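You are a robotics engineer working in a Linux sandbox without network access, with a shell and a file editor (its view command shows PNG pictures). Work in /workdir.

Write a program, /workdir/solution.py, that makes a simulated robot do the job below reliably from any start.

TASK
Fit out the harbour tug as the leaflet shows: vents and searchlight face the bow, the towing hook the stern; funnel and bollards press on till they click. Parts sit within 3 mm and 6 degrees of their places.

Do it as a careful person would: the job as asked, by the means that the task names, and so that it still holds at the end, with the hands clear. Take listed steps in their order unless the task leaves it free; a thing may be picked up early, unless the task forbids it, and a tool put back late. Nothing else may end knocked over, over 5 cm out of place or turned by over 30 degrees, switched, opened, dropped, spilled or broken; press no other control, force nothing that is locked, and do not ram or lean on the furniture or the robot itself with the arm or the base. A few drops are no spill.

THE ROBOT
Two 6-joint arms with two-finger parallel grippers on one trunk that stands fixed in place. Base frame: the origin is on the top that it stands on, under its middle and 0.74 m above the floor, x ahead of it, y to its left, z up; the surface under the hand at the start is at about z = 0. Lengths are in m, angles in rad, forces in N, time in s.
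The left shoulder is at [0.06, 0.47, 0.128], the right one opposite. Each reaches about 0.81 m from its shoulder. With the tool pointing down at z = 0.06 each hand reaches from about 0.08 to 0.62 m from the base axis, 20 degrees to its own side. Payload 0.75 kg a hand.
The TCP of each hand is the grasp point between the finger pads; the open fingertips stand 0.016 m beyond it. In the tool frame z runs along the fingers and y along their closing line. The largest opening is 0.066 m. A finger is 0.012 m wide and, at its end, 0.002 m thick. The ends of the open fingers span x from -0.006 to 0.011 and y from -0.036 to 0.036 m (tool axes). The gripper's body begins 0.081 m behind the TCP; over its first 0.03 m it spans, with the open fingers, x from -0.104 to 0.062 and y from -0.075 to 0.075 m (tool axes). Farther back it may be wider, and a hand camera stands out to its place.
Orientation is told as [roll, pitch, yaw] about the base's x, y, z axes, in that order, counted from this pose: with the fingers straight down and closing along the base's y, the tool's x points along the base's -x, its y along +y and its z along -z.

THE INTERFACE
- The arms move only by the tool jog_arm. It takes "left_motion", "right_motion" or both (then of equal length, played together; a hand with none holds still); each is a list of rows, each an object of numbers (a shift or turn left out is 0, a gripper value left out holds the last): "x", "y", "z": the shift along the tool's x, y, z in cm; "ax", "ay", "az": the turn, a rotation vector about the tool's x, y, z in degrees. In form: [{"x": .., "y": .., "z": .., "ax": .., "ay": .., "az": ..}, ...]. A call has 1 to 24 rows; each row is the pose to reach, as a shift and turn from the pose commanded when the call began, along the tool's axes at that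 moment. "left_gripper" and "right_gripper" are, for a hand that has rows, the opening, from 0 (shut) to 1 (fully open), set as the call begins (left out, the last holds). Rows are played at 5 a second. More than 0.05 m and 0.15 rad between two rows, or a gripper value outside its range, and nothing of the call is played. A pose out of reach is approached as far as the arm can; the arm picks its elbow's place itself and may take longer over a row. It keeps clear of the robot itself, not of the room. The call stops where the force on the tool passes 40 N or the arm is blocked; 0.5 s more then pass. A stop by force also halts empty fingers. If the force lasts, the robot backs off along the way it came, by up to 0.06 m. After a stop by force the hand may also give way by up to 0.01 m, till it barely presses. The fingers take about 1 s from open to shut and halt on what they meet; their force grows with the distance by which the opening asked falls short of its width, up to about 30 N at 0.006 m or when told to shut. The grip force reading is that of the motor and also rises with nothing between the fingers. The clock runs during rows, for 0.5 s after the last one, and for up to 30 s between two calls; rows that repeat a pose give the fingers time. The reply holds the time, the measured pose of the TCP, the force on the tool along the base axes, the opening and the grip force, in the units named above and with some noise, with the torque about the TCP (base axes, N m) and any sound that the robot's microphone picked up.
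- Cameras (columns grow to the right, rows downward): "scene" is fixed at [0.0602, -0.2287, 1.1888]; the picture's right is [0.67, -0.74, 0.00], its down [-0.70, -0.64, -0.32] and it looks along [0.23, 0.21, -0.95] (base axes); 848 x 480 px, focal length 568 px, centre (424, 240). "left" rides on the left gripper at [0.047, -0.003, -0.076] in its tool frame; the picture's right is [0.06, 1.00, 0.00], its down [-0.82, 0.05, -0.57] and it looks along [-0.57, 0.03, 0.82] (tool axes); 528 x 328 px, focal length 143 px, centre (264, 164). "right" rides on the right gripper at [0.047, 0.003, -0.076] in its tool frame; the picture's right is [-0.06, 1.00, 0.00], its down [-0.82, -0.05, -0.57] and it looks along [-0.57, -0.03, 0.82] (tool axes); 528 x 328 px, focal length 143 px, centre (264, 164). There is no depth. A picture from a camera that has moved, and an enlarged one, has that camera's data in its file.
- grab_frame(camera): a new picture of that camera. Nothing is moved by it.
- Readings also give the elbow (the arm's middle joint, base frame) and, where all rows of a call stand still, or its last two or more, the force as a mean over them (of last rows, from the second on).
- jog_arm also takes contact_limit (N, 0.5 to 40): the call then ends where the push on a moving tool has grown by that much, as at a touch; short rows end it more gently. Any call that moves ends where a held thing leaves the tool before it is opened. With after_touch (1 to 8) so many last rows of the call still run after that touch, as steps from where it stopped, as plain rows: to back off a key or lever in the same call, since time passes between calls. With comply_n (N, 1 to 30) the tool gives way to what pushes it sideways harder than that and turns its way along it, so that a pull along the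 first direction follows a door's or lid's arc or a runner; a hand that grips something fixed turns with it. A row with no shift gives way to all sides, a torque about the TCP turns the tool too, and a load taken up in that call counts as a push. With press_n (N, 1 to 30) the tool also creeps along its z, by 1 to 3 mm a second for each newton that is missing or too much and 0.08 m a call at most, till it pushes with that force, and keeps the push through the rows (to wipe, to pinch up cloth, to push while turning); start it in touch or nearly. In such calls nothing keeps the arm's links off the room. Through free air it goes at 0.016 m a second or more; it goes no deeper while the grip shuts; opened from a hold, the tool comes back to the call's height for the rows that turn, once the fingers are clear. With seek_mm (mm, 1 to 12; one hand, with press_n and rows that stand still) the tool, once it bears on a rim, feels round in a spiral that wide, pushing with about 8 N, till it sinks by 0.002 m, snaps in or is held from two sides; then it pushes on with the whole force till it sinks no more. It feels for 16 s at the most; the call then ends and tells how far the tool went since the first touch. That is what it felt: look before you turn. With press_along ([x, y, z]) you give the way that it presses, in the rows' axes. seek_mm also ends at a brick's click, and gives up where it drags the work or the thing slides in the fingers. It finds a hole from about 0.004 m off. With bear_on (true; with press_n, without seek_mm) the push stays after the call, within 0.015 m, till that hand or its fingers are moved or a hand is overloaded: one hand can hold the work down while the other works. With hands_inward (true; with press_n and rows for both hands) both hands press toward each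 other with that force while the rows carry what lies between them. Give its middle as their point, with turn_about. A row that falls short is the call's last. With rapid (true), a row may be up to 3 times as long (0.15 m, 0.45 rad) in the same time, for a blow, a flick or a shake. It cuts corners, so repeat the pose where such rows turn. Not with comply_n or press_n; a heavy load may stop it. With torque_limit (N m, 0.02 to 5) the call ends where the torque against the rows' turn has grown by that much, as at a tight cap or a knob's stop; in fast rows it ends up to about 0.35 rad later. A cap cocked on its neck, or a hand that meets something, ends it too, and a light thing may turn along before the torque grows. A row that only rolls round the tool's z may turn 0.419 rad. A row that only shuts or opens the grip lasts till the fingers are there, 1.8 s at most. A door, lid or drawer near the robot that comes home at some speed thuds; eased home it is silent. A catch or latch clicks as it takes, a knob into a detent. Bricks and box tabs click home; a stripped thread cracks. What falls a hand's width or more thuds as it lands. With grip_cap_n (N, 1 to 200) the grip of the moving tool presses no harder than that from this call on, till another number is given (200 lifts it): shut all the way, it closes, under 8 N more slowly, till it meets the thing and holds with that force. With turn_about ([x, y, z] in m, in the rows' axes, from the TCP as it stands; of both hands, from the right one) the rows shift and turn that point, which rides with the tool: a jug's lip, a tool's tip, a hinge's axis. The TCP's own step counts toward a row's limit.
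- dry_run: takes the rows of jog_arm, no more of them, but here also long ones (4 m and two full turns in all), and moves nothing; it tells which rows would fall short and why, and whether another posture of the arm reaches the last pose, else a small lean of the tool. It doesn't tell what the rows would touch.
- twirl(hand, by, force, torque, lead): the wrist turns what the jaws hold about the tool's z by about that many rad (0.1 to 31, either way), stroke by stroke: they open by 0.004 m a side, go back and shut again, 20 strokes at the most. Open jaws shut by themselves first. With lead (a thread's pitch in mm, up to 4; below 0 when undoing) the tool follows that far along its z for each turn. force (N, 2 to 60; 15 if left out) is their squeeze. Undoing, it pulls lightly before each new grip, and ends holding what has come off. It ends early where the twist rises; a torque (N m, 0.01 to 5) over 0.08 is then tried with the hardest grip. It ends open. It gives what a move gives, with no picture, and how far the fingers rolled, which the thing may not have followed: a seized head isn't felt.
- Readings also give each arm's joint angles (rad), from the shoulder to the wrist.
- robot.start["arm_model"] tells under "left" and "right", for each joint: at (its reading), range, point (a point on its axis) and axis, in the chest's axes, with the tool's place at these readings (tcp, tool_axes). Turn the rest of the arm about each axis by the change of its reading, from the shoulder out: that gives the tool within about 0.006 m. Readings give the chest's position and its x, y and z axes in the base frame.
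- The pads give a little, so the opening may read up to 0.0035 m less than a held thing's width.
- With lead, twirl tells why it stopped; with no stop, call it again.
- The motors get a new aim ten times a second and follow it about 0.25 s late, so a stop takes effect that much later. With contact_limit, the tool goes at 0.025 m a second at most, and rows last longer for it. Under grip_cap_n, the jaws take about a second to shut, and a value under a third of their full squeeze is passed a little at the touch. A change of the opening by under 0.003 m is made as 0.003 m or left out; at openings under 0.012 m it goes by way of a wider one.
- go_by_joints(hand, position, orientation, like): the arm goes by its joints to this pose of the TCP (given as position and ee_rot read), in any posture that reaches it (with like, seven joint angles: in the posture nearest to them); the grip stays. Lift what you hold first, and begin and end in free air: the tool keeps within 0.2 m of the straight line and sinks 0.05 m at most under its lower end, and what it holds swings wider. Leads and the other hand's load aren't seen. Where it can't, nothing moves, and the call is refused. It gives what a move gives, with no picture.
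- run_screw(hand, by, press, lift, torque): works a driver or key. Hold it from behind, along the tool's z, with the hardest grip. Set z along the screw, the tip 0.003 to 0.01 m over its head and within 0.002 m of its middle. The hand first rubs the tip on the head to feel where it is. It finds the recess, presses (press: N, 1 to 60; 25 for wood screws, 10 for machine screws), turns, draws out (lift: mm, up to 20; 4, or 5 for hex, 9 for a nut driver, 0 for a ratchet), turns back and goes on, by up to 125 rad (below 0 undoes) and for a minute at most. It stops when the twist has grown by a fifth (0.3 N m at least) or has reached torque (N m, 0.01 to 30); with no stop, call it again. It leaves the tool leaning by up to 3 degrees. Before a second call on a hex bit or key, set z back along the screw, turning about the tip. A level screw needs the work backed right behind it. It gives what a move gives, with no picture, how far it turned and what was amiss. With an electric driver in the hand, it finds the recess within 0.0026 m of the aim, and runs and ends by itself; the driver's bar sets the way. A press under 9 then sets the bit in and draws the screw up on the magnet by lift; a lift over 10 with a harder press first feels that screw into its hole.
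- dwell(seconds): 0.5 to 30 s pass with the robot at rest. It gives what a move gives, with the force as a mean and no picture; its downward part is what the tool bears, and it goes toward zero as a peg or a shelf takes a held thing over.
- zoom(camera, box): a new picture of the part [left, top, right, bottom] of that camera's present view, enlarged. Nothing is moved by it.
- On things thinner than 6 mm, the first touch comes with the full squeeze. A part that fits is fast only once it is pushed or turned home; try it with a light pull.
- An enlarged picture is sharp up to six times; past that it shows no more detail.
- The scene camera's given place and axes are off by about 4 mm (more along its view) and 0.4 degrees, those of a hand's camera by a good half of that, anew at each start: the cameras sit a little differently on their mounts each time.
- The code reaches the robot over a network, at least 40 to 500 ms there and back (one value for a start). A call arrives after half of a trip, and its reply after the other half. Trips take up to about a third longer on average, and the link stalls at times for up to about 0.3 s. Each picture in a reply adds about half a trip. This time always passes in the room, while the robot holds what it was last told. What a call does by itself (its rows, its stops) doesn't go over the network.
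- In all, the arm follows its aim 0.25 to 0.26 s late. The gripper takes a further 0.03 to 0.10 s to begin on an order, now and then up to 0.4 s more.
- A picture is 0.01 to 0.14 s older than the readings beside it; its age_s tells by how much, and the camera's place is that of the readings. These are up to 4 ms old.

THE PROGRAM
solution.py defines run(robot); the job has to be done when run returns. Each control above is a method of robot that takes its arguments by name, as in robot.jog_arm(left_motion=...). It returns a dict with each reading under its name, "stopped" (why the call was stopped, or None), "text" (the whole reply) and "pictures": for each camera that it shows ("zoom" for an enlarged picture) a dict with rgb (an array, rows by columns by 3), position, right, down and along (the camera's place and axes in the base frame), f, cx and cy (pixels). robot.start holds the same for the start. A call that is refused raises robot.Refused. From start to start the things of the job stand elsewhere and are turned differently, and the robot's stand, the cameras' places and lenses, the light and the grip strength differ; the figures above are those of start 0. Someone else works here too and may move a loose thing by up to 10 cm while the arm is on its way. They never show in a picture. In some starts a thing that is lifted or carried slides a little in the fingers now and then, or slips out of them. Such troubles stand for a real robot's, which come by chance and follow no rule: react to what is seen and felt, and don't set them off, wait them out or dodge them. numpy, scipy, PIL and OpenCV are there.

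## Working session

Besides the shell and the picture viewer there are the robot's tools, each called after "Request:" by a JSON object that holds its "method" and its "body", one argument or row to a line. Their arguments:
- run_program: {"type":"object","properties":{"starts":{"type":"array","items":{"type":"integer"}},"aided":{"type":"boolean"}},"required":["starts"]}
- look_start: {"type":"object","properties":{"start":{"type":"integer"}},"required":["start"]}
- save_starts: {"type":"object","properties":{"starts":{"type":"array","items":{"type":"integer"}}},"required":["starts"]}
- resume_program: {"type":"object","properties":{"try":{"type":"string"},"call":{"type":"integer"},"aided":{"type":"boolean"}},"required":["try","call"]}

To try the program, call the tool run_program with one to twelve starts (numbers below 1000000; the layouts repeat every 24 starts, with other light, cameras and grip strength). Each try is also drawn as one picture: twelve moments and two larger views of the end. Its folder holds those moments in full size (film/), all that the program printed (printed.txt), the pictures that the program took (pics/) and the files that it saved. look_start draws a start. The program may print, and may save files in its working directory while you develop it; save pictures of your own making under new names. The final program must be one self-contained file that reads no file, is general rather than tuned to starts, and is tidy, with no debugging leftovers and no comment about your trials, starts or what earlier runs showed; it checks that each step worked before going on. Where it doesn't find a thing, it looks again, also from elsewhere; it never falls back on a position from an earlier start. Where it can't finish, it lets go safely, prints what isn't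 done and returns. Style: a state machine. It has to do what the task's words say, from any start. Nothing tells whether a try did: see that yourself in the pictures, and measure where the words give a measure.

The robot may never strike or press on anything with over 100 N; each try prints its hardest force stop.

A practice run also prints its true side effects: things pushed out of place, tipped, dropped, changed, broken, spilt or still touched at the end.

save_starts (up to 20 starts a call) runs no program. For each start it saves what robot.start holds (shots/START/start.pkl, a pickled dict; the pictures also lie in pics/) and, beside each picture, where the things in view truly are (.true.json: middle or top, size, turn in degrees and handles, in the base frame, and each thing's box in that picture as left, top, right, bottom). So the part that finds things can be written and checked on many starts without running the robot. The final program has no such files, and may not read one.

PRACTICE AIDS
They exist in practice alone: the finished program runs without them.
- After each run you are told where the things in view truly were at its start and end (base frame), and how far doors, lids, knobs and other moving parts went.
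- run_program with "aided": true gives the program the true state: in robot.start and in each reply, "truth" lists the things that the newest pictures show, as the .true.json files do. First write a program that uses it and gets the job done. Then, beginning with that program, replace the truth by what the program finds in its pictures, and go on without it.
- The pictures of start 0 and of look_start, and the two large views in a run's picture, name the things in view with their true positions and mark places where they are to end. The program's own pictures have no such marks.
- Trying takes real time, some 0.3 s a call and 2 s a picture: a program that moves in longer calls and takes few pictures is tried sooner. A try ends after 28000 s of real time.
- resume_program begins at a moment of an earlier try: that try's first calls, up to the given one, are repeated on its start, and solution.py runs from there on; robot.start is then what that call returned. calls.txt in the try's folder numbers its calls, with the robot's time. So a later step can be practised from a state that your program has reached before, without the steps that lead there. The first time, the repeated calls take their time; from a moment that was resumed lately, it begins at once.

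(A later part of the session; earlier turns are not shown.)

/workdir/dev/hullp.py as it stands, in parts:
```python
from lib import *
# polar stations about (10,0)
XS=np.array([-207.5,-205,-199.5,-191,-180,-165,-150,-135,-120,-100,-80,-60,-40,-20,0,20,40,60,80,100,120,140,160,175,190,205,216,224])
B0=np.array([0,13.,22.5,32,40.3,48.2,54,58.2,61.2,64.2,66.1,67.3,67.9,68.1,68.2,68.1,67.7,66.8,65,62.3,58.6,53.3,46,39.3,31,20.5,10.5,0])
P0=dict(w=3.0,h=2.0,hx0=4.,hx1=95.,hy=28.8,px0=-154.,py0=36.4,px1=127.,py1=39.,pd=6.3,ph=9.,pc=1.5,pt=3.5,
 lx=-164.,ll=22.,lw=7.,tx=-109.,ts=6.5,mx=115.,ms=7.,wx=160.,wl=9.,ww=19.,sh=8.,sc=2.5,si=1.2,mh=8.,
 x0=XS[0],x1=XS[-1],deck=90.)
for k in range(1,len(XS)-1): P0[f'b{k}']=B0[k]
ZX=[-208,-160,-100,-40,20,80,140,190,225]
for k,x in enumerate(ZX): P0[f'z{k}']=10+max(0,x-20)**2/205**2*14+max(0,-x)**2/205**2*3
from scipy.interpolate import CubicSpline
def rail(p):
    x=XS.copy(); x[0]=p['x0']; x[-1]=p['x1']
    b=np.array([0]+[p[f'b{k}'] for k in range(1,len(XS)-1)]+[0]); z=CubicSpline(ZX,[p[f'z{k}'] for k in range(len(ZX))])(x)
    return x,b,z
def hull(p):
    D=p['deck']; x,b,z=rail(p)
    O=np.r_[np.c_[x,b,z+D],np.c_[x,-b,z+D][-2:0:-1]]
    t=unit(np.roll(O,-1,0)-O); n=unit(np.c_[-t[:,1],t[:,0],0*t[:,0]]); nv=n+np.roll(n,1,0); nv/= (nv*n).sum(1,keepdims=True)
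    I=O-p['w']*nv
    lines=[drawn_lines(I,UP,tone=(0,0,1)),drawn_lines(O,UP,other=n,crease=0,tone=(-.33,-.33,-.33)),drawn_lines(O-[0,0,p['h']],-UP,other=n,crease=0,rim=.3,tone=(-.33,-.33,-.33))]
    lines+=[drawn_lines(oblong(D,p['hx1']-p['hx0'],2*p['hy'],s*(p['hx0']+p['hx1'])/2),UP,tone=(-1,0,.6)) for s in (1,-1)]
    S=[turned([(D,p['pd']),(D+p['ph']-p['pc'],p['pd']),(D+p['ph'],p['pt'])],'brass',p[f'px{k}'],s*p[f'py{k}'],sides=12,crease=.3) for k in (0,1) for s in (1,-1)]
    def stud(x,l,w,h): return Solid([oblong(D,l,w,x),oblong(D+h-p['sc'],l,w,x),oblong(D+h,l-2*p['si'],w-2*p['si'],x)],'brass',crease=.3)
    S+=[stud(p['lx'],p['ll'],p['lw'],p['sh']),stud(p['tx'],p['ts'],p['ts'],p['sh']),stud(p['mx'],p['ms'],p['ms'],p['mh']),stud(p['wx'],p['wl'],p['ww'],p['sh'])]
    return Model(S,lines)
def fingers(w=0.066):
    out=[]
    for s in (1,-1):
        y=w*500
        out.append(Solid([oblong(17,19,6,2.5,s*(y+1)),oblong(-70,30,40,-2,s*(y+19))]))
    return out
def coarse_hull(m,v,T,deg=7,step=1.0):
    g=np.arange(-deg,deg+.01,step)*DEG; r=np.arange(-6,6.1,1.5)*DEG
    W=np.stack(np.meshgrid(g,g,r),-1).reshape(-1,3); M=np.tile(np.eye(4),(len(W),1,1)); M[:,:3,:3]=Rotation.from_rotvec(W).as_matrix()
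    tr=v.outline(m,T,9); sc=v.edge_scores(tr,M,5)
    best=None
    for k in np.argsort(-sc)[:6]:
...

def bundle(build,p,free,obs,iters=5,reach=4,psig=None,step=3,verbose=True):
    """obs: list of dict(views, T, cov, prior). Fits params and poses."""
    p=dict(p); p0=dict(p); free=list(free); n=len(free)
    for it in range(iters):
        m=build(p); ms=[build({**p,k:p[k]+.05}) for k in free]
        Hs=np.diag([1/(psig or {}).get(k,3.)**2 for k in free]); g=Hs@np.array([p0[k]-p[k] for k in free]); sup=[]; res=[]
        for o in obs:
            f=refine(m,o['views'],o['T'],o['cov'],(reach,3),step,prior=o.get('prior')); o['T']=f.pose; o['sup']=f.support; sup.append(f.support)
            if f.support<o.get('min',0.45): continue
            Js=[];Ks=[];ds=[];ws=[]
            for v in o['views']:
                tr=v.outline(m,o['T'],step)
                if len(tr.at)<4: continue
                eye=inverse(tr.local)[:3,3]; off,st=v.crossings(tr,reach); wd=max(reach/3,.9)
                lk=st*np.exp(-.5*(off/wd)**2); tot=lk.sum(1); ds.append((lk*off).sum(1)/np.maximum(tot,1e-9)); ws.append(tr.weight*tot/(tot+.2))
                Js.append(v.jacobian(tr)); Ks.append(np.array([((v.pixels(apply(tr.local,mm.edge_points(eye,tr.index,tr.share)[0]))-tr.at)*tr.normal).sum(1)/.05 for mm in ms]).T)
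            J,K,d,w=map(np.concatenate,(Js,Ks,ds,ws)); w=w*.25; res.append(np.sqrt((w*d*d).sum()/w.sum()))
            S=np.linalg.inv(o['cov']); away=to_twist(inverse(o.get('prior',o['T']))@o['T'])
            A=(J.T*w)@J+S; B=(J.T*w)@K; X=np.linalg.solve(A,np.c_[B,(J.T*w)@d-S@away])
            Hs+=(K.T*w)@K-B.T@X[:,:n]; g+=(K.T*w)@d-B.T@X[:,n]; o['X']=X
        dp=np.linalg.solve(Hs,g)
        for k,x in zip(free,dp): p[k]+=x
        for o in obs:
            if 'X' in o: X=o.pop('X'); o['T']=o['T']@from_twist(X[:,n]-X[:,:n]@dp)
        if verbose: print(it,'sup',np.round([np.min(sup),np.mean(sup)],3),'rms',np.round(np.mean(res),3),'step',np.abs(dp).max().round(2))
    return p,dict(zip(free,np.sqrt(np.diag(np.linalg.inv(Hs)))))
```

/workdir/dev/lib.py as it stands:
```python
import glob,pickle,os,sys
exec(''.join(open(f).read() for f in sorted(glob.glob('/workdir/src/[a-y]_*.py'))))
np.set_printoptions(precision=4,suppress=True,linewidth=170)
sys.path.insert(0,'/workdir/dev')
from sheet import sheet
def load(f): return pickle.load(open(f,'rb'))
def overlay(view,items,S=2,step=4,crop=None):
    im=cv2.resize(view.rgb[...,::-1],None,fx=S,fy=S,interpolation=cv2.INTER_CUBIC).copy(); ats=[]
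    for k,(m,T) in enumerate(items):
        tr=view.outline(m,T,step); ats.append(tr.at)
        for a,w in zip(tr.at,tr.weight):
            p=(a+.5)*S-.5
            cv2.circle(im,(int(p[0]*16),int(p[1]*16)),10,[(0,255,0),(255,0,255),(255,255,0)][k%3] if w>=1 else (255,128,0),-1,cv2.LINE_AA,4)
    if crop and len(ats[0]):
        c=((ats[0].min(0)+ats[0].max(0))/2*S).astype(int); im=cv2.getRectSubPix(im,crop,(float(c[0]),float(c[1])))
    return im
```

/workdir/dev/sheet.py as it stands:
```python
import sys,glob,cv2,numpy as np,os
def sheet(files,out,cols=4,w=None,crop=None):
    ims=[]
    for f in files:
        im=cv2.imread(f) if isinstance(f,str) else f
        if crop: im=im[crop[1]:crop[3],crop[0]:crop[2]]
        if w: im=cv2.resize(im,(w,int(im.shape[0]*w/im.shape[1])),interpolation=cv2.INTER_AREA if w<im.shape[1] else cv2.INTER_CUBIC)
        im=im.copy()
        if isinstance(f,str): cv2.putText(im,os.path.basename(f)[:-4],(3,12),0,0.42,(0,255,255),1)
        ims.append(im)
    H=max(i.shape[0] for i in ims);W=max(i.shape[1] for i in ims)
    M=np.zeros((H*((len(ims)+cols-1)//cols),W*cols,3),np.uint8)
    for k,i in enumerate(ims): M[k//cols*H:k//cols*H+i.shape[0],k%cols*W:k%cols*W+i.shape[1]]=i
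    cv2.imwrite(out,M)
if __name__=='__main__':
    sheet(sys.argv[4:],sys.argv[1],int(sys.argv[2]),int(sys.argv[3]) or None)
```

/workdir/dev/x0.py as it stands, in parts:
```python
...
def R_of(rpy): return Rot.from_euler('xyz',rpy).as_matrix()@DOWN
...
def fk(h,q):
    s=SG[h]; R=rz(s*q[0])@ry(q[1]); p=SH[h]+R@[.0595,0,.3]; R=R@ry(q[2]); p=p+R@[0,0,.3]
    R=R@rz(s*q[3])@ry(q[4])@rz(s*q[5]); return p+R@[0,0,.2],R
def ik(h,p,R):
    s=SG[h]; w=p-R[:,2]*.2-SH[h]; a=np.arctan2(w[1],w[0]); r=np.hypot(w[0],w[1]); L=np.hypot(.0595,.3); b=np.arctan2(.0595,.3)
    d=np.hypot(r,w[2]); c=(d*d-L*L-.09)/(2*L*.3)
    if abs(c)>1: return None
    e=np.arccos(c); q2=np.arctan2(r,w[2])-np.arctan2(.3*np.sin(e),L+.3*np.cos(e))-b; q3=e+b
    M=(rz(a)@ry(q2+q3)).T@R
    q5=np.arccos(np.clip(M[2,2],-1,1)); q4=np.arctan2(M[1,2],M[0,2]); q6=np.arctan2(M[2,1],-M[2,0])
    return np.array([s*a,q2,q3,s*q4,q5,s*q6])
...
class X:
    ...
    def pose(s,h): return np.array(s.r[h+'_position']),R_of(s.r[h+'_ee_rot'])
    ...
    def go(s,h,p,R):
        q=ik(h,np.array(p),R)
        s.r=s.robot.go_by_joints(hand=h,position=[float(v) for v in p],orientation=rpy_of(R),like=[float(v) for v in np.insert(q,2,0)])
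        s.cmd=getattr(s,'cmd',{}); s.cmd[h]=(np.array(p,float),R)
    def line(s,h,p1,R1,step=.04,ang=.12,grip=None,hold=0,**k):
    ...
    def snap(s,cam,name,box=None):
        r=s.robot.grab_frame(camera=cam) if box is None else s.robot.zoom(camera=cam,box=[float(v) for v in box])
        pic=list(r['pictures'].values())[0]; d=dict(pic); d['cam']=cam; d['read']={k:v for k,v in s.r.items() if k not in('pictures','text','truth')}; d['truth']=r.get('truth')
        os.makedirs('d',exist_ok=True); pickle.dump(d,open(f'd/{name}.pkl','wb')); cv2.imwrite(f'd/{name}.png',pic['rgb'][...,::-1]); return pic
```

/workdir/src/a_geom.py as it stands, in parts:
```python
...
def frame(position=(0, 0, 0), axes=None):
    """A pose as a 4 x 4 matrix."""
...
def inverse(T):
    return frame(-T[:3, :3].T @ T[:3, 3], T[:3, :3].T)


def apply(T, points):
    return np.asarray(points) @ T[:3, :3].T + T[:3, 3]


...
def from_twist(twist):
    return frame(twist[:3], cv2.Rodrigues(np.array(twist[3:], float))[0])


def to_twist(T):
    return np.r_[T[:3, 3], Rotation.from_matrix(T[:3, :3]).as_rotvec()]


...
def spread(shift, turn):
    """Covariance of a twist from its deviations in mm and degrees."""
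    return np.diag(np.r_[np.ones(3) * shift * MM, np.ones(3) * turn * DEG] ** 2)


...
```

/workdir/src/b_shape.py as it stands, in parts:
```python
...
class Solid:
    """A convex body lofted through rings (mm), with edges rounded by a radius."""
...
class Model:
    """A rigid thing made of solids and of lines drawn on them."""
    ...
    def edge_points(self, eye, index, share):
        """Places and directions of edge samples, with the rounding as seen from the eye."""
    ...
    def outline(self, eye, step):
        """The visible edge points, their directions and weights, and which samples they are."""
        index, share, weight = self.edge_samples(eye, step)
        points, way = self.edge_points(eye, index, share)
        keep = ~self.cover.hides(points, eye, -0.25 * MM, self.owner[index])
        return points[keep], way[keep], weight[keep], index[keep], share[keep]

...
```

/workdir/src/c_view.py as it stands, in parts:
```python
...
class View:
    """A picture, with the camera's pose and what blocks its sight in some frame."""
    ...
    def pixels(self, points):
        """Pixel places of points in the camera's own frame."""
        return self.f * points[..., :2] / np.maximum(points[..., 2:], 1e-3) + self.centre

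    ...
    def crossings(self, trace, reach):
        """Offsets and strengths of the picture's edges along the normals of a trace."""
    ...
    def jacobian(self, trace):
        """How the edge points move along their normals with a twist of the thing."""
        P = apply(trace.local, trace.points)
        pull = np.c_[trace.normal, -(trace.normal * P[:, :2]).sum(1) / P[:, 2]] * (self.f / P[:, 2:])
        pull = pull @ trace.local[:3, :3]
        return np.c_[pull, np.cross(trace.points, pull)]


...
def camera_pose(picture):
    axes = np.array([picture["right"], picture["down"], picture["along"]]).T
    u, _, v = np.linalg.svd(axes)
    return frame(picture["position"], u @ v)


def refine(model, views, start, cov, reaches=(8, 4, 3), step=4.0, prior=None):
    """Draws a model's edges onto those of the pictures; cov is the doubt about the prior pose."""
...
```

View /workdir/t1.png

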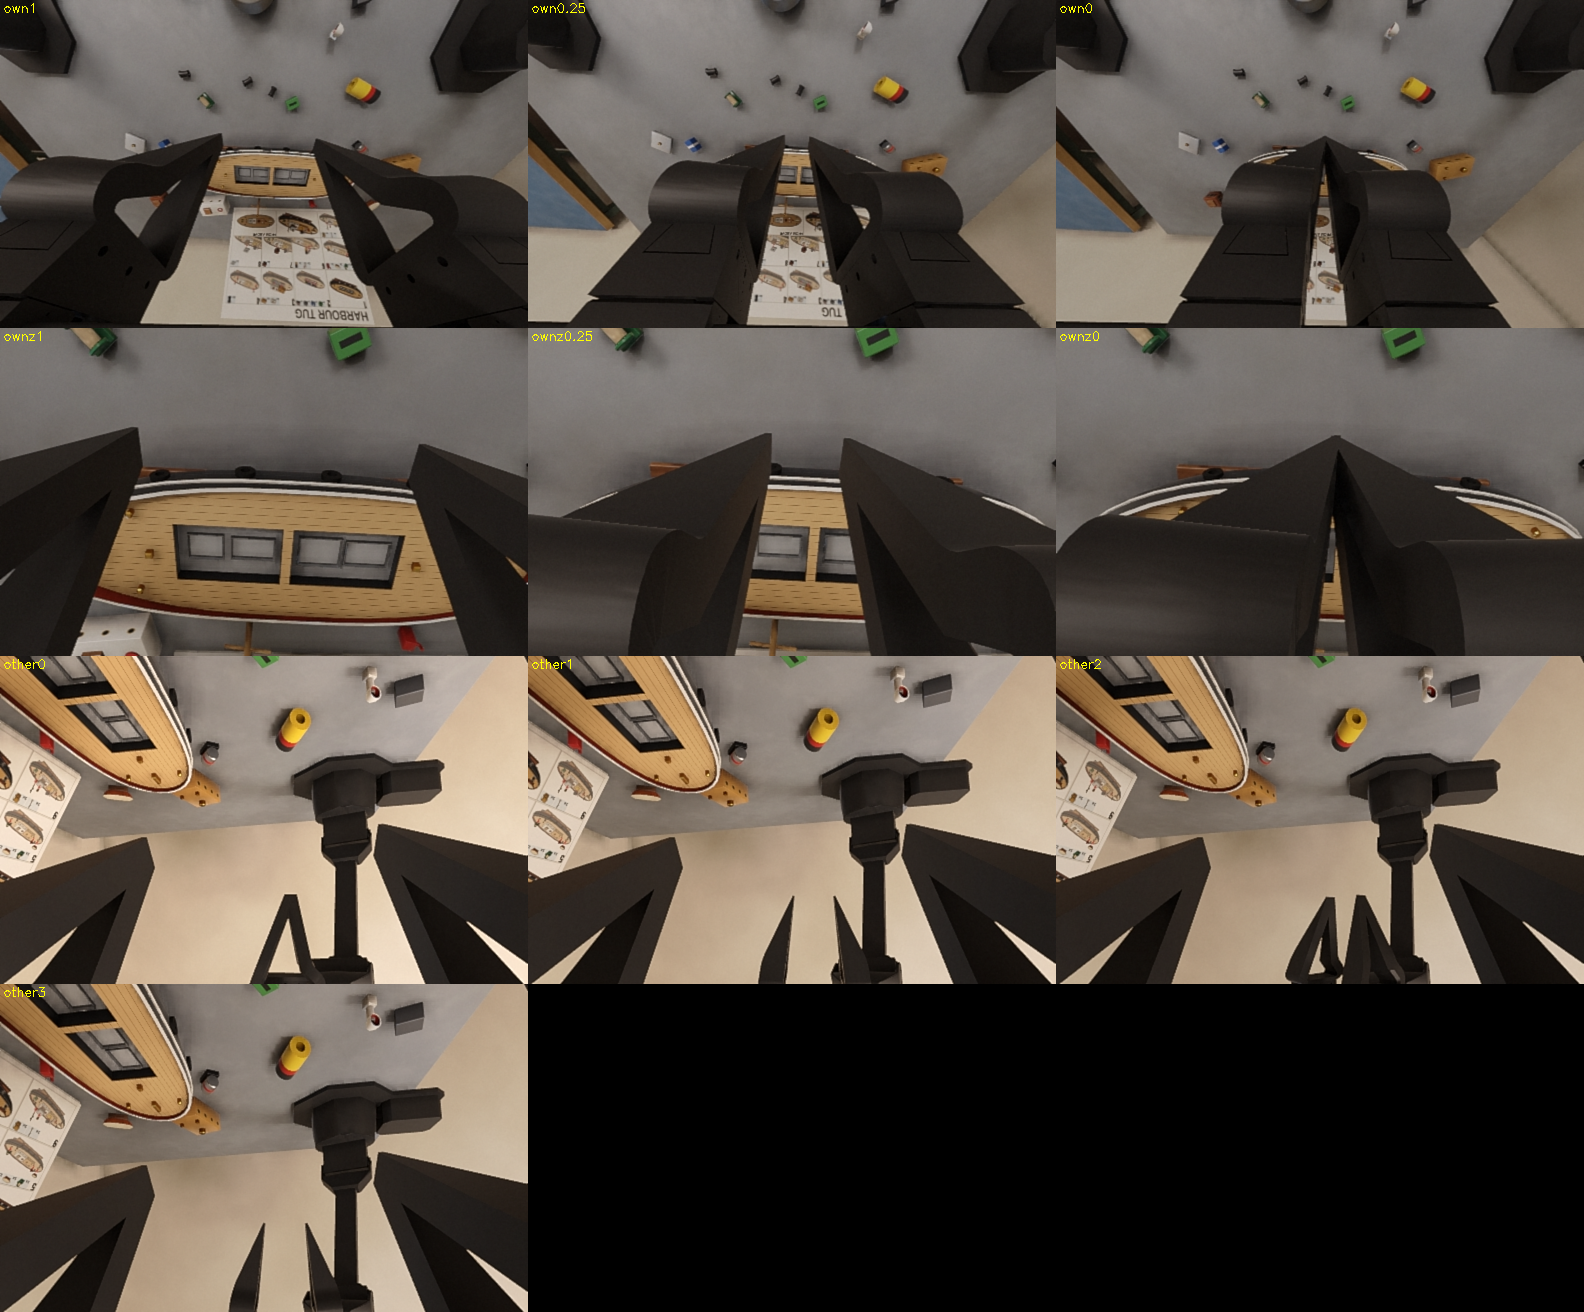

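```bash
cd /workdir; cat dev/x0.py > solution.py; cat >> solution.py <<'E'
def run(robot):
    x=X(robot); rng=np.random.default_rng(1)
    x.go('right',[0.2,-0.35,0.3],R_of([0,0,0]))
    x.go('left',[0.2,0.06,0.20],R_of([0,0,0]))
    x.line('left',*x.cmd['left'],grip=.5,hold=5)
    x.go('right',[0.2,-0.14,0.30],R_of([0,-0.95,1.57]))
    for k,yaw in enumerate((0,-1.57,-0.8,1.57)):
        x.line('left',x.cmd['left'][0],R_of([0,0,yaw]))
        x.snap('right',f'other{k}',[264-140,60,264+140,234]); x.snap('right',f'otherz{k}',[264-50,70,264+50,132])
    x.go('right',[0.2,-0.5,0.3],R_of([0,0,0]))
    log=[]
    for h,p,r in (('left',[0.3,0.1,0.17],[0,0,0]),('left',[0.25,0.35,0.12],[0,0,1]),('right',[0.3,-0.1,0.17],[0,.5,0])):
        x.go(h,p,R_of(r)); q0=ik(h,*x.cmd[h]); 
        for d in [0,.006,.012,.018,.024,.030,.032,.034,.035,.036,.030,.024,.018,.012,.006,0,-.006,-.012,-.014,-.015,-.016,.03,-.03,.06,-.06]:
            x.line(h,*fk(h,q0+d)); q=ik(h,*x.pose(h)); log.append((h,q0+d,q,x.r[h+'_force'],x.r[h+'_wrist_torque']))
            print(h[0],'%6.1f'%(d*1000),((q0+d-q)*1000).round(1),((q-q0)*1000).round(1))
        x.go(h,[0.2,0.5*(1 if h=='left' else -1),0.3],R_of([0,0,0]))
    pickle.dump(log,open('log.pkl','wb'))
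E
```

```text
(no output)
```

Request:
{"method": "run_program", "body": {
  "starts": [1,3]
}}

```text
start 1: the program ran to its end; ended at 128 s after 98 calls; force stops 0; side effects: none; picture: runs/008_start1/film.png
truly, at the start (base frame, m): ballast weight middle [0.21, 0.341, 0.011], turned 164.0 degrees; drive motor middle [0.057, 0.148, 0.014], turned 134.0 degrees; battery pack middle [0.483, 0.123, 0.013], turned 29.0 degrees; radio receiver middle [0.287, 0.1, 0.011], turned -126.0 degrees; engine casing middle [0.414, 0.354, 0.023], turned 121.0 degrees; cowl vent middle [0.264, 0.341, 0.021], turned -173.0 degrees; cowl vent middle [0.099, 0.348, 0.021], turned 92.0 degrees; deckhouse middle [0.345, -0.263, 0.025], turned -85.0 degrees; wheelhouse middle [0.208, -0.11, 0.02], turned -124.0 degrees; wheelhouse roof middle [0.179, -0.309, 0.01], turned 26.0 degrees; tug searchlight middle [0.22, -0.022, 0.013], turned 93.0 degrees; mast middle [0.552, -0.3, 0.065], turned 1.0 degrees; anchor winch middle [0.429, -0.186, 0.015], turned 47.0 degrees; towing post middle [0.496, -0.016, 0.014], turned -146.0 degrees; lifeboat middle [0.228, 0.248, 0.013], turned 137.0 degrees; funnel middle [0.489, 0.043, 0.016], turned 155.0 degrees
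truly, at the end (base frame, m): ballast weight middle [0.21, 0.341, 0.011], turned 164.0 degrees; drive motor middle [0.057, 0.148, 0.014], turned 134.0 degrees; battery pack middle [0.483, 0.123, 0.013], turned 29.0 degrees; radio receiver middle [0.287, 0.1, 0.011], turned -126.0 degrees; engine casing middle [0.414, 0.354, 0.023], turned 121.0 degrees; cowl vent middle [0.264, 0.341, 0.021], turned -173.0 degrees; cowl vent middle [0.099, 0.348, 0.021], turned 92.0 degrees; deckhouse middle [0.345, -0.263, 0.025], turned -85.0 degrees; wheelhouse middle [0.208, -0.11, 0.02], turned -124.0 degrees; wheelhouse roof middle [0.179, -0.309, 0.01], turned 26.0 degrees; tug searchlight middle [0.22, -0.022, 0.013], turned 93.0 degrees; mast middle [0.552, -0.3, 0.065], turned 1.0 degrees; anchor winch middle [0.429, -0.186, 0.015], turned 47.0 degrees; towing post middle [0.496, -0.016, 0.014], turned -146.0 degrees; lifeboat middle [0.228, 0.248, 0.013], turned 137.0 degrees; funnel middle [0.489, 0.043, 0.016], turned 155.0 degrees
-17.2 -10.7  -1.3  -4.8  -5.2] [-11.4   3.2  -3.3 -12.7  -9.2  -8.8]
l  -15.0 [ -2.9 -18.5 -10.2  -2.3  -5.1  -5.5] [-12.1   3.5  -4.8 -12.7  -9.9  -9.5]
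l  -16.0 [ -3.3 -18.3 -10.7  -3.4  -6.8  -5.9] [-12.7   2.3  -5.3 -12.6  -9.2 -10.1]
l   30.0 [-1.3  1.3  0.   4.7  5.3 -0.8] [31.3 28.7 30.  25.3 24.7 30.8]
l  -30.0 [ -2.3 -13.3 -18.6  -3.2  -4.1  -4.2] [-27.7 -16.7 -11.4 -26.8 -25.9 -25.8]
l   60.0 [-2.7  4.5 -2.7  6.   8.2 -4.1] [62.7 55.5 62.7 54.  51.8 64.1]
l  -60.0 [ -7.6 -15.4 -16.4  -2.8  -6.4  -9.2] [-52.4 -44.6 -43.6 -57.2 -53.6 -50.8]
r    0.0 [  0.4  -0.9 -22.5   5.9   5.2   2.4] [-0.4  0.9 22.5 -5.9 -5.2 -2.4]
r    6.0 [ 2.5 -4.3 -7.9  5.   5.6 -0.8] [ 3.5 10.3 13.9  1.   0.4  6.8]
r   12.0 [-1.7 -7.  -0.9  8.2  0.6  2.3] [13.7 19.  12.9  3.8 11.4  9.7]
r   18.0 [ 4.1 -7.7  3.4  5.6  1.4  3.3] [13.9 25.7 14.6 12.4 16.6 14.7]
r   24.0 [ 1.7 -6.5 -0.4  6.5  2.4  1.7] [22.3 30.5 24.4 17.5 21.6 22.3]
r   30.0 [ 3.  -4.1 -3.6  2.7  7.   0.7] [27.  34.1 33.6 27.3 23.  29.3]
r   32.0 [ 2.3 -7.8 -3.8  5.3  3.3  3.5] [29.7 39.8 35.8 26.7 28.7 28.5]
r   34.0 [ 0.8 -5.9 -2.7  7.   3.6  5.6] [33.2 39.9 36.7 27.  30.4 28.4]
r   35.0 [ 0.4 -6.3  0.7  8.3  2.3  0.9] [34.6 41.3 34.3 26.7 32.7 34.1]
r   36.0 [ 1.9 -5.3 -4.3  6.6  4.8  2.6] [34.1 41.3 40.3 29.4 31.2 33.4]
r   30.0 [ -3.9 -12.5 -10.9  -0.7  -0.8  -2.7] [33.9 42.5 40.9 30.7 30.8 32.7]
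r   24.0 [ -0.9 -18.3 -16.4  -1.8   0.1  -2.5] [24.9 42.3 40.4 25.8 23.9 26.5]
r   18.0 [ -2.6 -23.4 -18.3   1.1   0.3   0.7] [20.6 41.4 36.3 16.9 17.7 17.3]
r   12.0 [ -3.1 -30.  -13.3   0.3  -3.3  -4.7] [15.1 42.  25.3 11.7 15.3 16.7]
r    6.0 [ -3.1 -34.2 -16.3  -0.3  -0.6   0.2] [ 9.1 40.2 22.3  6.3  6.6  5.8]
r    0.0 [ -3.3 -34.9 -14.3   1.4  -3.9  -4.2] [ 3.3 34.9 14.3 -1.4  3.9  4.2]
r   -6.0 [ -1.1 -32.3 -12.7  -0.9  -0.8  -2.4] [-4.9 26.3  6.7 -5.1 -5.2 -3.6]
r  -12.0 [ -2.7 -35.  -10.7   1.5  -3.3  -3.1] [ -9.3  23.   -1.3 -13.5  -8.7  -8.9]
r  -14.0 [ -4.2 -34.2 -12.    2.   -3.9  -5.2] [ -9.8  20.2  -2.  -16.  -10.1  -8.8]
r  -15.0 [ -5.  -35.4 -11.3   1.4  -5.3  -5.6] [-10.   20.4  -3.7 -16.4  -9.7  -9.4]
r  -16.0 [ -2.8 -36.6  -6.1   1.3  -7.4  -3.8] [-13.2  20.6  -9.9 -17.3  -8.6 -12.2]
r   30.0 [-0.8 -1.7 -3.4  8.2  9.2  3.6] [30.8 31.7 33.4 21.8 20.8 26.4]
r  -30.0 [  1.5 -35.7 -15.2  -0.4  -2.5  -0.2] [-31.5   5.7 -14.8 -29.6 -27.5 -29.8]
r   60.0 [ 3.6 -3.2 -2.9  6.2  7.9  6.4] [56.4 63.2 62.9 53.8 52.1 53.6]
r  -60.0 [  1.7 -32.3 -18.7  -3.6  -0.7  -1.9] [-61.7 -27.7 -41.3 -56.4 -59.3 -58.1]

start 3: the program ran to its end; ended at 96 s after 98 calls; force stops 0; side effects: none; picture: runs/008_start3/film.png
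truly, at the start (base frame, m): ballast weight middle [0.126, -0.041, 0.011], turned 2.0 degrees; drive motor middle [0.334, 0.391, 0.014], turned -112.0 degrees; battery pack middle [0.254, -0.283, 0.013], turned -47.0 degrees; radio receiver middle [0.207, 0.166, 0.011], turned -1.0 degrees; engine casing middle [0.133, 0.069, 0.023], turned 71.0 degrees; cowl vent middle [0.271, 0.173, 0.021], turned 54.0 degrees; cowl vent middle [0.39, 0.397, 0.021], turned -38.0 degrees; deckhouse middle [0.567, -0.317, 0.025], turned 107.0 degrees; wheelhouse middle [0.124, -0.124, 0.02], turned 12.0 degrees; wheelhouse roof middle [0.254, -0.036, 0.01], turned 88.0 degrees; tug searchlight middle [0.491, -0.192, 0.013], turned -92.0 degrees; mast middle [0.365, -0.206, 0.065], turned -151.0 degrees; anchor winch middle [0.504, -0.14, 0.015], turned 140.0 degrees; towing post middle [0.27, 0.126, 0.014], turned -21.0 degrees; lifeboat middle [0.09, 0.341, 0.013], turned 33.0 degrees; funnel middle [0.477, 0.124, 0.016], turned 153.0 degrees
truly, at the end (base frame, m): ballast weight middle [0.126, -0.041, 0.011], turned 2.0 degrees; drive motor middle [0.334, 0.391, 0.014], turned -112.0 degrees; battery pack middle [0.254, -0.283, 0.013], turned -47.0 degrees; radio receiver middle [0.207, 0.166, 0.011], turned -1.0 degrees; engine casing middle [0.133, 0.069, 0.023], turned 71.0 degrees; cowl vent middle [0.271, 0.173, 0.021], turned 54.0 degrees; cowl vent middle [0.39, 0.397, 0.021], turned -38.0 degrees; deckhouse middle [0.567, -0.317, 0.025], turned 107.0 degrees; wheelhouse middle [0.124, -0.124, 0.02], turned 12.0 degrees; wheelhouse roof middle [0.254, -0.036, 0.01], turned 88.0 degrees; tug searchlight middle [0.491, -0.192, 0.013], turned -92.0 degrees; mast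 middle [0.365, -0.206, 0.065], turned -151.0 degrees; anchor winch middle [0.504, -0.14, 0.015], turned 140.0 degrees; towing post middle [0.27, 0.126, 0.014], turned -21.0 degrees; lifeboat middle [0.09, 0.341, 0.013], turned 33.0 degrees; funnel middle [0.477, 0.124, 0.016], turned 153.0 degrees
 -2.1 -16.3 -11.5  -3.4  -4.   -5.9] [-11.9   2.3  -2.5 -10.6 -10.   -8.1]
l  -15.0 [ -4.1 -15.7 -12.4  -3.4  -2.7  -7.2] [-10.9   0.7  -2.6 -11.6 -12.3  -7.8]
l  -16.0 [ -3.7 -14.3 -11.5  -4.8  -0.9   1.3] [-12.3  -1.7  -4.5 -11.2 -15.1 -17.3]
l   30.0 [ 4.9 -0.2  2.2  1.   1.6  6.9] [25.1 30.2 27.8 29.  28.4 23.1]
l  -30.0 [ -0.9 -14.8 -15.7  -5.6  -4.6  -1.1] [-29.1 -15.2 -14.3 -24.4 -25.4 -28.9]
l   60.0 [4.6 1.5 0.6 4.7 4.8 1.9] [55.4 58.5 59.4 55.3 55.2 58.1]
l  -60.0 [ -1.7 -17.6 -11.1  -2.6  -7.1  -5. ] [-58.3 -42.4 -48.9 -57.4 -52.9 -55. ]
r    0.0 [  0.4  -2.1 -17.4   2.9   1.6   6.4] [-0.4  2.1 17.4 -2.9 -1.6 -6.4]
r    6.0 [ 4.2 -6.2 -9.6  3.   7.3  8.5] [ 1.8 12.2 15.6  3.  -1.3 -2.5]
r   12.0 [ 1.5 -5.3 -4.7  5.6  5.9  1.6] [10.5 17.3 16.7  6.4  6.1 10.4]
r   18.0 [ 4.6 -5.4 -2.8  3.2  5.2  1. ] [13.4 23.4 20.8 14.8 12.8 17. ]
r   24.0 [ 2.8 -2.6 -5.   4.4  9.4  5.6] [21.2 26.6 29.  19.6 14.6 18.4]
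r   30.0 [ 2.4 -6.4 -3.2  5.3  3.1  5.3] [27.6 36.4 33.2 24.7 26.9 24.7]
r   32.0 [ 4.5 -3.9 -5.5  2.3  5.6  7.8] [27.5 35.9 37.5 29.7 26.4 24.2]
r   34.0 [ 2.3 -3.6 -2.4  4.   6.   3.1] [31.7 37.6 36.4 30.  28.  30.9]
r   35.0 [ 1.9 -1.8 -4.9  5.9  6.7  1.9] [33.1 36.8 39.9 29.1 28.3 33.1]
r   36.0 [ 3.2 -0.7 -7.3  2.   9.1  3.3] [32.8 36.7 43.3 34.  26.9 32.7]
r   30.0 [ -1.8  -7.9 -12.8  -1.7   1.   -2.6] [31.8 37.9 42.8 31.7 29.  32.6]
r   24.0 [ -4.8 -13.1  -8.7   1.1  -4.5  -8.7] [28.8 37.1 32.7 22.9 28.5 32.7]
r   18.0 [ -3.3 -19.7  -9.4   0.6  -7.7  -3.2] [21.3 37.7 27.4 17.4 25.7 21.2]
r   12.0 [  0.4 -26.4  -8.3  -2.4  -4.1  -5.1] [11.6 38.4 20.3 14.4 16.1 17.1]
r    6.0 [ -1.2 -32.2 -11.9  -3.   -7.3  -3.7] [ 7.2 38.2 17.9  9.  13.3  9.7]
r    0.0 [ -2.8 -36.1  -8.2   1.6  -4.4  -2.2] [ 2.8 36.1  8.2 -1.6  4.4  2.2]
r   -6.0 [ -3.6 -32.6 -12.5   1.4   2.8  -4. ] [-2.4 26.6  6.5 -7.4 -8.8 -2. ]
r  -12.0 [ -4.3 -37.2  -9.3   4.3  -2.5  -2.6] [ -7.7  25.2  -2.7 -16.3  -9.5  -9.4]
r  -14.0 [ -5.1 -39.4  -5.3   1.9  -5.4  -3.9] [ -8.9  25.4  -8.7 -15.9  -8.6 -10.1]
r  -15.0 [ -3.1 -39.3  -1.5   1.   -6.4  -0.8] [-11.9  24.3 -13.5 -16.   -8.6 -14.2]
r  -16.0 [ -1.3 -31.3  -5.1   0.8   0.5  -3. ] [-14.7  15.3 -10.9 -16.8 -16.5 -13. ]
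r   30.0 [-1.1 -4.5 -1.3  4.5  8.   2. ] [31.1 34.5 31.3 25.5 22.  28. ]
r  -30.0 [ -1.4 -29.4 -19.2   0.7   0.3  -8.6] [-28.6  -0.6 -10.8 -30.7 -30.3 -21.4]
r   60.0 [-1.6 -2.8 -6.7  6.4  6.7  3.2] [61.6 62.8 66.7 53.6 53.3 56.8]
r  -60.0 [  1.7 -31.2 -18.2  -2.1  -4.1  -1.1] [-61.7 -28.8 -41.8 -57.9 -55.9 -58.9]
```

```bash
cd /workdir; ls -l --time-style=full-iso runs/008_start*/solution.py runs/008_start*/film.png; cd runs/008_start1/d; python3 /workdir/dev/sheet.py /workdir/t1.png 3 0 other[0-2].png otherz[0-2].png; cd /workdir; cat dev/x0.py > solution.py; cat >> solution.py <<'E'
def run(robot):
    x=X(robot); h='left'
    x.go('right',[0.2,-0.5,0.3],R_of([0,0,0]))
    x.go(h,[0.3,0.15,0.22],R_of([0,0,0])); qc=ik(h,*x.cmd[h])
    def test(name,d,n,**k):
        nonlocal qc
        L=[];Q=[]; t=x.r['time']
        for i in range(n):
            qc=qc+d; x.line(h,*fk(h,qc),**k); q=ik(h,*x.pose(h)); L.append(qc-q); Q.append(q)
        L=np.array(L[2:])*1000
        print(name,'lead',L.mean(0).round(1),'sd',L.std(0).round(1),'dq',np.abs(np.diff(Q,axis=0)*1000).mean(0).round(1),round((x.r['time']-t)/n,2))
    test('pre',.015,4)
    test('tiny',1e-5,10)
    test('step',.008,10)
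    test('back',-.02,6)
    test('slow',-.008,10,step=.0008)
    test('pre',.02,4)
    test('hold',.008,10,hold=4)
    test('back',-.02,6)
    test('contact',-.008,10,contact_limit=30)
    test('small',-.001,12)
    test('smaller',-.0003,12)
    test('zero',0,6,hold=4)
E
```

```text
-rw-r--r-- 1 agent agent 1314129 1970-01-01 00:00:00.000000000 +0000 runs/008_start1/film.png
-rw-r--r-- 1 agent agent    4747 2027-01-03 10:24:31.799805646 +0000 runs/008_start1/solution.py
-rw-r--r-- 1 agent agent 1361350 1970-01-01 00:00:00.000000000 +0000 runs/008_start3/film.png
-rw-r--r-- 1 agent agent    4747 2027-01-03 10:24:31.803548569 +0000 runs/008_start3/solution.py
```

View /workdir/t1.png

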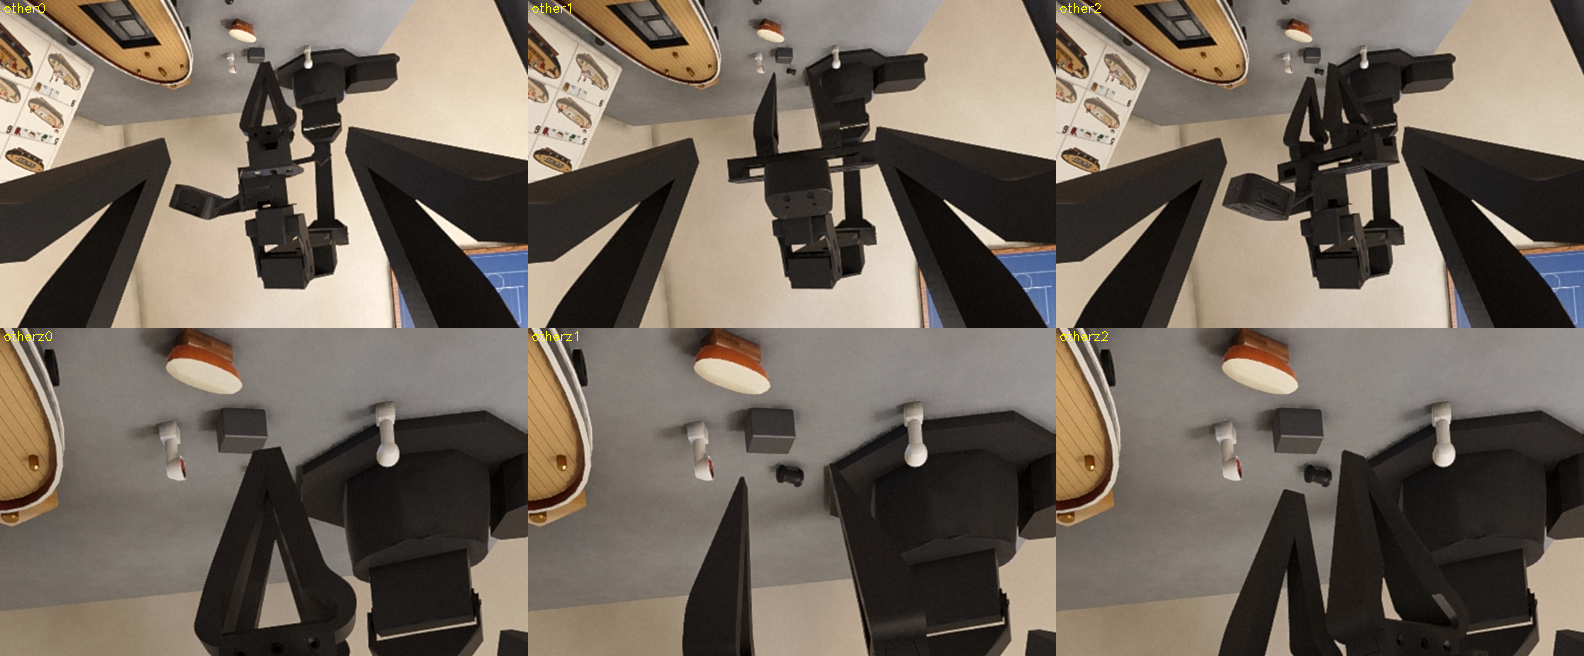

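Request:
{"method": "run_program", "body": {
  "starts": [1]
}}

```text
start 1: the program ran to its end; ended at 146 s after 102 calls; force stops 0; side effects: none; picture: runs/009_start1/film.png
truly, at the start (base frame, m): ballast weight middle [0.21, 0.341, 0.011], turned 164.0 degrees; drive motor middle [0.057, 0.148, 0.014], turned 134.0 degrees; battery pack middle [0.483, 0.123, 0.013], turned 29.0 degrees; radio receiver middle [0.287, 0.1, 0.011], turned -126.0 degrees; engine casing middle [0.414, 0.354, 0.023], turned 121.0 degrees; cowl vent middle [0.264, 0.341, 0.021], turned -173.0 degrees; cowl vent middle [0.099, 0.348, 0.021], turned 92.0 degrees; deckhouse middle [0.345, -0.263, 0.025], turned -85.0 degrees; wheelhouse middle [0.208, -0.11, 0.02], turned -124.0 degrees; wheelhouse roof middle [0.179, -0.309, 0.01], turned 26.0 degrees; tug searchlight middle [0.22, -0.022, 0.013], turned 93.0 degrees; mast middle [0.552, -0.3, 0.065], turned 1.0 degrees; anchor winch middle [0.429, -0.186, 0.015], turned 47.0 degrees; towing post middle [0.496, -0.016, 0.014], turned -146.0 degrees; lifeboat middle [0.228, 0.248, 0.013], turned 137.0 degrees; funnel middle [0.489, 0.043, 0.016], turned 155.0 degrees
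truly, at the end (base frame, m): ballast weight middle [0.21, 0.341, 0.011], turned 164.0 degrees; drive motor middle [0.057, 0.148, 0.014], turned 134.0 degrees; battery pack middle [0.483, 0.123, 0.013], turned 29.0 degrees; radio receiver middle [0.287, 0.1, 0.011], turned -126.0 degrees; engine casing middle [0.414, 0.354, 0.023], turned 121.0 degrees; cowl vent middle [0.264, 0.341, 0.021], turned -173.0 degrees; cowl vent middle [0.099, 0.348, 0.021], turned 92.0 degrees; deckhouse middle [0.345, -0.263, 0.025], turned -85.0 degrees; wheelhouse middle [0.208, -0.11, 0.02], turned -124.0 degrees; wheelhouse roof middle [0.179, -0.309, 0.01], turned 26.0 degrees; tug searchlight middle [0.22, -0.022, 0.013], turned 93.0 degrees; mast middle [0.552, -0.3, 0.065], turned 1.0 degrees; anchor winch middle [0.429, -0.186, 0.015], turned 47.0 degrees; towing post middle [0.496, -0.016, 0.014], turned -146.0 degrees; lifeboat middle [0.228, 0.248, 0.013], turned 137.0 degrees; funnel middle [0.489, 0.043, 0.016], turned 155.0 degrees
pre lead [ 2.8 -1.5 -2.3  1.1  4.4  3.1] sd [1.  0.3 2.  2.1 1.7 1.2] dq [15.3 14.8 15.5 14.5 14.7 15.5] 1.1
tiny lead [ 2.7 -5.7 -5.5  2.3 -2.9  2.3] sd [0. 0. 0. 0. 0. 0.] dq [0. 0. 0. 0. 0. 0.] 1.09
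step lead [ 3.9 -3.6  0.4  3.1  3.8  4.5] sd [1.7 2.2 2.3 1.7 2.1 2.2] dq [7.8 8.3 7.4 8.2 8.1 7.3] 1.09
back lead [ -2.5 -29.6 -15.2  -1.5  -2.8  -2.2] sd [2.1 3.  3.9 1.2 3.2 2.4] dq [19.8 18.9 19.6 19.7 20.1 20.1] 1.12
slow lead [ -1.4 -27.9 -12.2  -3.8  -4.2   1.3] sd [1.4 1.9 2.3 2.1 2.1 2.5] dq [7.7 7.8 8.  7.9 7.9 8.1] 2.96
pre lead [ 2.3 -0.7 -3.   1.8  5.3  0.7] sd [1.1 1.1 1.9 1.9 0.2 0.4] dq [19.5 18.3 19.1 21.  20.6 21.9] 1.12
hold lead [ 3.  -3.1 -2.3  0.9  2.8  2.6] sd [1.2 2.3 1.9 1.5 3.5 0.8] dq [8.3 7.6 8.3 8.3 7.5 7.6] 1.89
back lead [ -1.3 -24.9 -16.4  -2.4  -6.6  -0.4] sd [1.  1.1 2.  1.2 2.8 2.4] dq [20.3 19.3 19.8 19.8 20.  21.5] 1.13
contact lead [ -2.6 -27.2 -15.9  -3.7  -3.8  -0.6] sd [1.5 1.9 3.2 1.9 2.5 2. ] dq [7.7 8.2 8.1 8.3 7.8 7.5] 1.26
small lead [ -0.9 -26.6 -12.3  -2.9  -3.4  -1.5] sd [1.  1.4 2.  1.2 2.5 1.7] dq [1.5 1.2 2.3 1.1 2.8 1.7] 1.08
smaller lead [ -0.4 -26.8 -10.3  -5.8  -2.7   1. ] sd [0.9 0.7 1.2 0.6 1.9 1.6] dq [0.4 0.6 0.9 0.3 1.5 0.6] 1.12
zero lead [  0.6 -26.8 -11.5  -6.8  -3.    3.9] sd [0. 0. 0. 0. 0. 0.] dq [0. 0. 0. 0. 0. 0.] 1.88
```

```bash
cd /workdir
python3 - <<'E'
s=open('dev/hullp.py').read()
a=s.index('def bundle')
open('dev/hullp.py','w').write(s[:a]+'from bundle import bundle\n')
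open('dev/bundle.py','w').write('''from lib import *
def bundle(build,p,free,obs,iters=5,reach=4,psig=None,step=3,verbose=True):
    """obs: list of dict(views, T, cov, prior). Fits params and poses. A view may carry .arg for build."""
    p=dict(p); p0=dict(p); free=list(free); n=len(free)
    for it in range(iters):
        cache={}
        def models(v):
            a=getattr(v,'arg',None)
            if a not in cache:
                b=(lambda q:build(q)) if a is None else (lambda q:build(q,a))
                cache[a]=(b(p),[b({**p,k:p[k]+.05}) for k in free])
            return cache[a]
        Hs=np.diag([1/(psig or {}).get(k,3.)**2 for k in free]); g=Hs@np.array([p0[k]-p[k] for k in free]); sup=[]; res=[]
        for o in obs:
            if not hasattr(o['views'][0],'arg'):
                f=refine(models(o['views'][0])[0],o['views'],o['T'],o['cov'],(reach,3),step,prior=o.get('prior')); o['T']=f.pose; o['sup']=f.support; sup.append(f.support)
                if f.support<o.get('min',0.45): continue
            Js=[];Ks=[];ds=[];ws=[]
            for v in o['views']:
                m,ms=models(v); tr=v.outline(m,o['T'],step)
                if len(tr.at)<4: continue
                eye=inverse(tr.local)[:3,3]; off,st=v.crossings(tr,reach); wd=max(reach/3,.9)
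                lk=st*np.exp(-.5*(off/wd)**2); tot=lk.sum(1); ds.append((lk*off).sum(1)/np.maximum(tot,1e-9)); ws.append(tr.weight*tot/(tot+.2))
                Js.append(v.jacobian(tr)); Ks.append(np.array([((v.pixels(apply(tr.local,mm.edge_points(eye,tr.index,tr.share)[0]))-tr.at)*tr.normal).sum(1)/.05 for mm in ms]).T)
            if not Js: continue
            J,K,d,w=map(np.concatenate,(Js,Ks,ds,ws)); w=w*.25; res.append(np.sqrt((w*d*d).sum()/max(w.sum(),1e-9)))
            S=np.linalg.inv(o['cov']); away=to_twist(inverse(o.get('prior',o['T']))@o['T'])
            A=(J.T*w)@J+S; B=(J.T*w)@K; X=np.linalg.solve(A,np.c_[B,(J.T*w)@d-S@away])
            Hs+=(K.T*w)@K-B.T@X[:,:n]; g+=(K.T*w)@d-B.T@X[:,n]; o['X']=X
        dp=np.linalg.solve(Hs,g)
        for k,x in zip(free,dp): p[k]+=x
        for o in obs:
            if 'X' in o: X=o.pop('X'); o['T']=o['T']@from_twist(X[:,n]-X[:,:n]@dp)
        if verbose and (verbose>1 or it==iters-1): print(it,'sup',np.round([np.min(sup or [0]),np.mean(sup or [0])],3),'rms',np.round(np.mean(res),3),'step',np.abs(dp).max().round(2))
    return p,dict(zip(free,np.sqrt(np.diag(np.linalg.inv(Hs)))))
def show(p): print({k:round(float(v),2) for k,v in p.items()})
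''')
E
cat > dev/f0.py <<'E'
from hullp import *
from bundle import show
F0=dict(zt=16.,xa=-2.5,xb=7.5,e0=0.,t0=1.5,xc=-14.,xd=19.,e1=1.,t1=14.,t2=14.,t3=1.5)
def fing(p,w):
    S=[]
    for s in (1,-1):
        y=w*500
        r0=[[p['xb'],s*(y+p['e0']),p['zt']],[p['xb'],s*(y+p['e0']+p['t0']),p['zt']],[p['xa'],s*(y+p['e0']+p['t0']),p['zt']],[p['xa'],s*(y+p['e0']),p['zt']]]
        r1=[[p['xd'],s*(y+p['e1']),-20],[p['xd'],s*(y+p['e1']+p['t1']),-20],[p['xc'],s*(y+p['e1']+p['t1']),-20],[p['xc'],s*(y+p['e1']),-20]]
        S.append(Solid([r0,r1],'black',crease=.3))
    m=Model(S); m.edges[(m.edges[:,2]<0)&(m.edges[:,5]<0),13:15]=0
    return m
def fv(d,h,r):
    Tt=frame(r[h+'_position'],Rotation.from_euler('xyz',r[h+'_ee_rot']).as_matrix()@np.diag([-1.,1,-1]))
    v=View(d,inverse(Tt)@camera_pose(d)); v.arg=r[h+'_grip_width']; return v
if __name__=='__main__':
    vs=[]
    for g in (1,.6,.25,0):
        d=load(f'runs/007_start0/d/ownz{g}.pkl'); vs.append(fv(d,'left',d['read']))
    print(vs[0].pose)
    obs=[dict(views=vs,T=np.eye(4),prior=np.eye(4),cov=spread(2.3,.25))]
    p=F0; free=[k for k in F0 if k not in('zt','t2','t3')]
    for reach in (30,20,10,5,3): p,sd=bundle(fing,p,free,obs,3,reach)
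    show(p); show(sd); print(to_twist(obs[0]['T'])*1000)
    sheet([overlay(v,[(fing(p,v.arg),obs[0]['T'])],1) for v in vs],'t1.png',2)
    for i in range(12):
        s=load(f'shots/{i}/start.pkl')
        for h in ('left','right'):
            v=fv(s['pictures'][h],h,s); f=refine(fing(p,v.arg),[v],np.eye(4),spread(3,.25),(10,6,3,3),2); print(h[0],round(f.support,2),(to_twist(f.pose)[:3]*1000).round(1),end=' | ')
            obs.append(f.pose[:3,3]*1000)
        print()
    print(np.mean(obs[1:],0),np.std(obs[1:],0))
E
python3 dev/f0.py
```

```text
[[ 0.0603 -0.8165 -0.5741  0.046 ]
 [ 0.9982  0.049   0.035  -0.0037]
 [-0.0005 -0.5752  0.818  -0.0755]
 [ 0.      0.      0.      1.    ]]
2 sup [0. 0.] rms 4.368 step 5.47
2 sup [0. 0.] rms 1.872 step 0.22
2 sup [0. 0.] rms 1.075 step 0.2
2 sup [0. 0.] rms 0.848 step 0.31
2 sup [0. 0.] rms 0.719 step 0.08
{'zt': 16.0, 'xa': -4.49, 'xb': 5.94, 'e0': -0.09, 't0': -0.42, 'xc': -16.04, 'xd': 12.74, 'e1': 2.87, 't1': 13.6, 't2': 14.0, 't3': 1.5}
{'xa': 1.29, 'xb': 1.28, 'e0': 0.09, 't0': 0.46, 'xc': 1.32, 'xd': 1.27, 'e1': 0.14, 't1': 0.39}
[-0.475   2.4475  1.521  -7.0126  0.4064 -0.9465]
l 0.86 [-0.3  2.4  1.5] | r 0.88 [ 2.3 -1.2 -1.2] | 
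l 0.82 [-0.5 -2.7  0.9] | r 0.77 [ 4.9 -3.4 -1. ] | 
l 0.83 [ 0.6 -1.7  1.1] | r 0.85 [ 3.9 -0.8 -2.6] | 
l 0.85 [ 1.6 -0.5 -1.3] | r 0.87 [ 3.3 -0.1 -2.5] | 
l 0.81 [ 3.2 -3.9 -1.9] | r 0.79 [ 6.9 -0.8 -7.1] | 
l 0.88 [ 0.6  0.4 -2.1] | r 0.91 [ 6.1 -0.  -3.5] | 
l 0.89 [1.6 0.5 0.9] | r 0.81 [ 2.6 -0.7 -2.6] | 
l 0.83 [1.4 1.6 0.3] | r 0.93 [-0.2  0.4 -0.8] | 
l 0.88 [-0.3 -1.3 -0.3] | r 0.89 [ 3.4 -2.   0.5] | 
l 0.78 [ 2.7 -1.5  3. ] | r 0.86 [ 2.6  0.3 -0.6] | 
l 0.84 [ 2.5  1.7 -2.9] | r 0.83 [ 1.9 -2.4 -0.2] | 
l 0.89 [ 1.5 -0.5  2.5] | r 0.82 [-1.8  1.3  4.5] | 
[ 2.1046 -0.6248 -0.6471] [2.0362 1.5455 2.3698]
```

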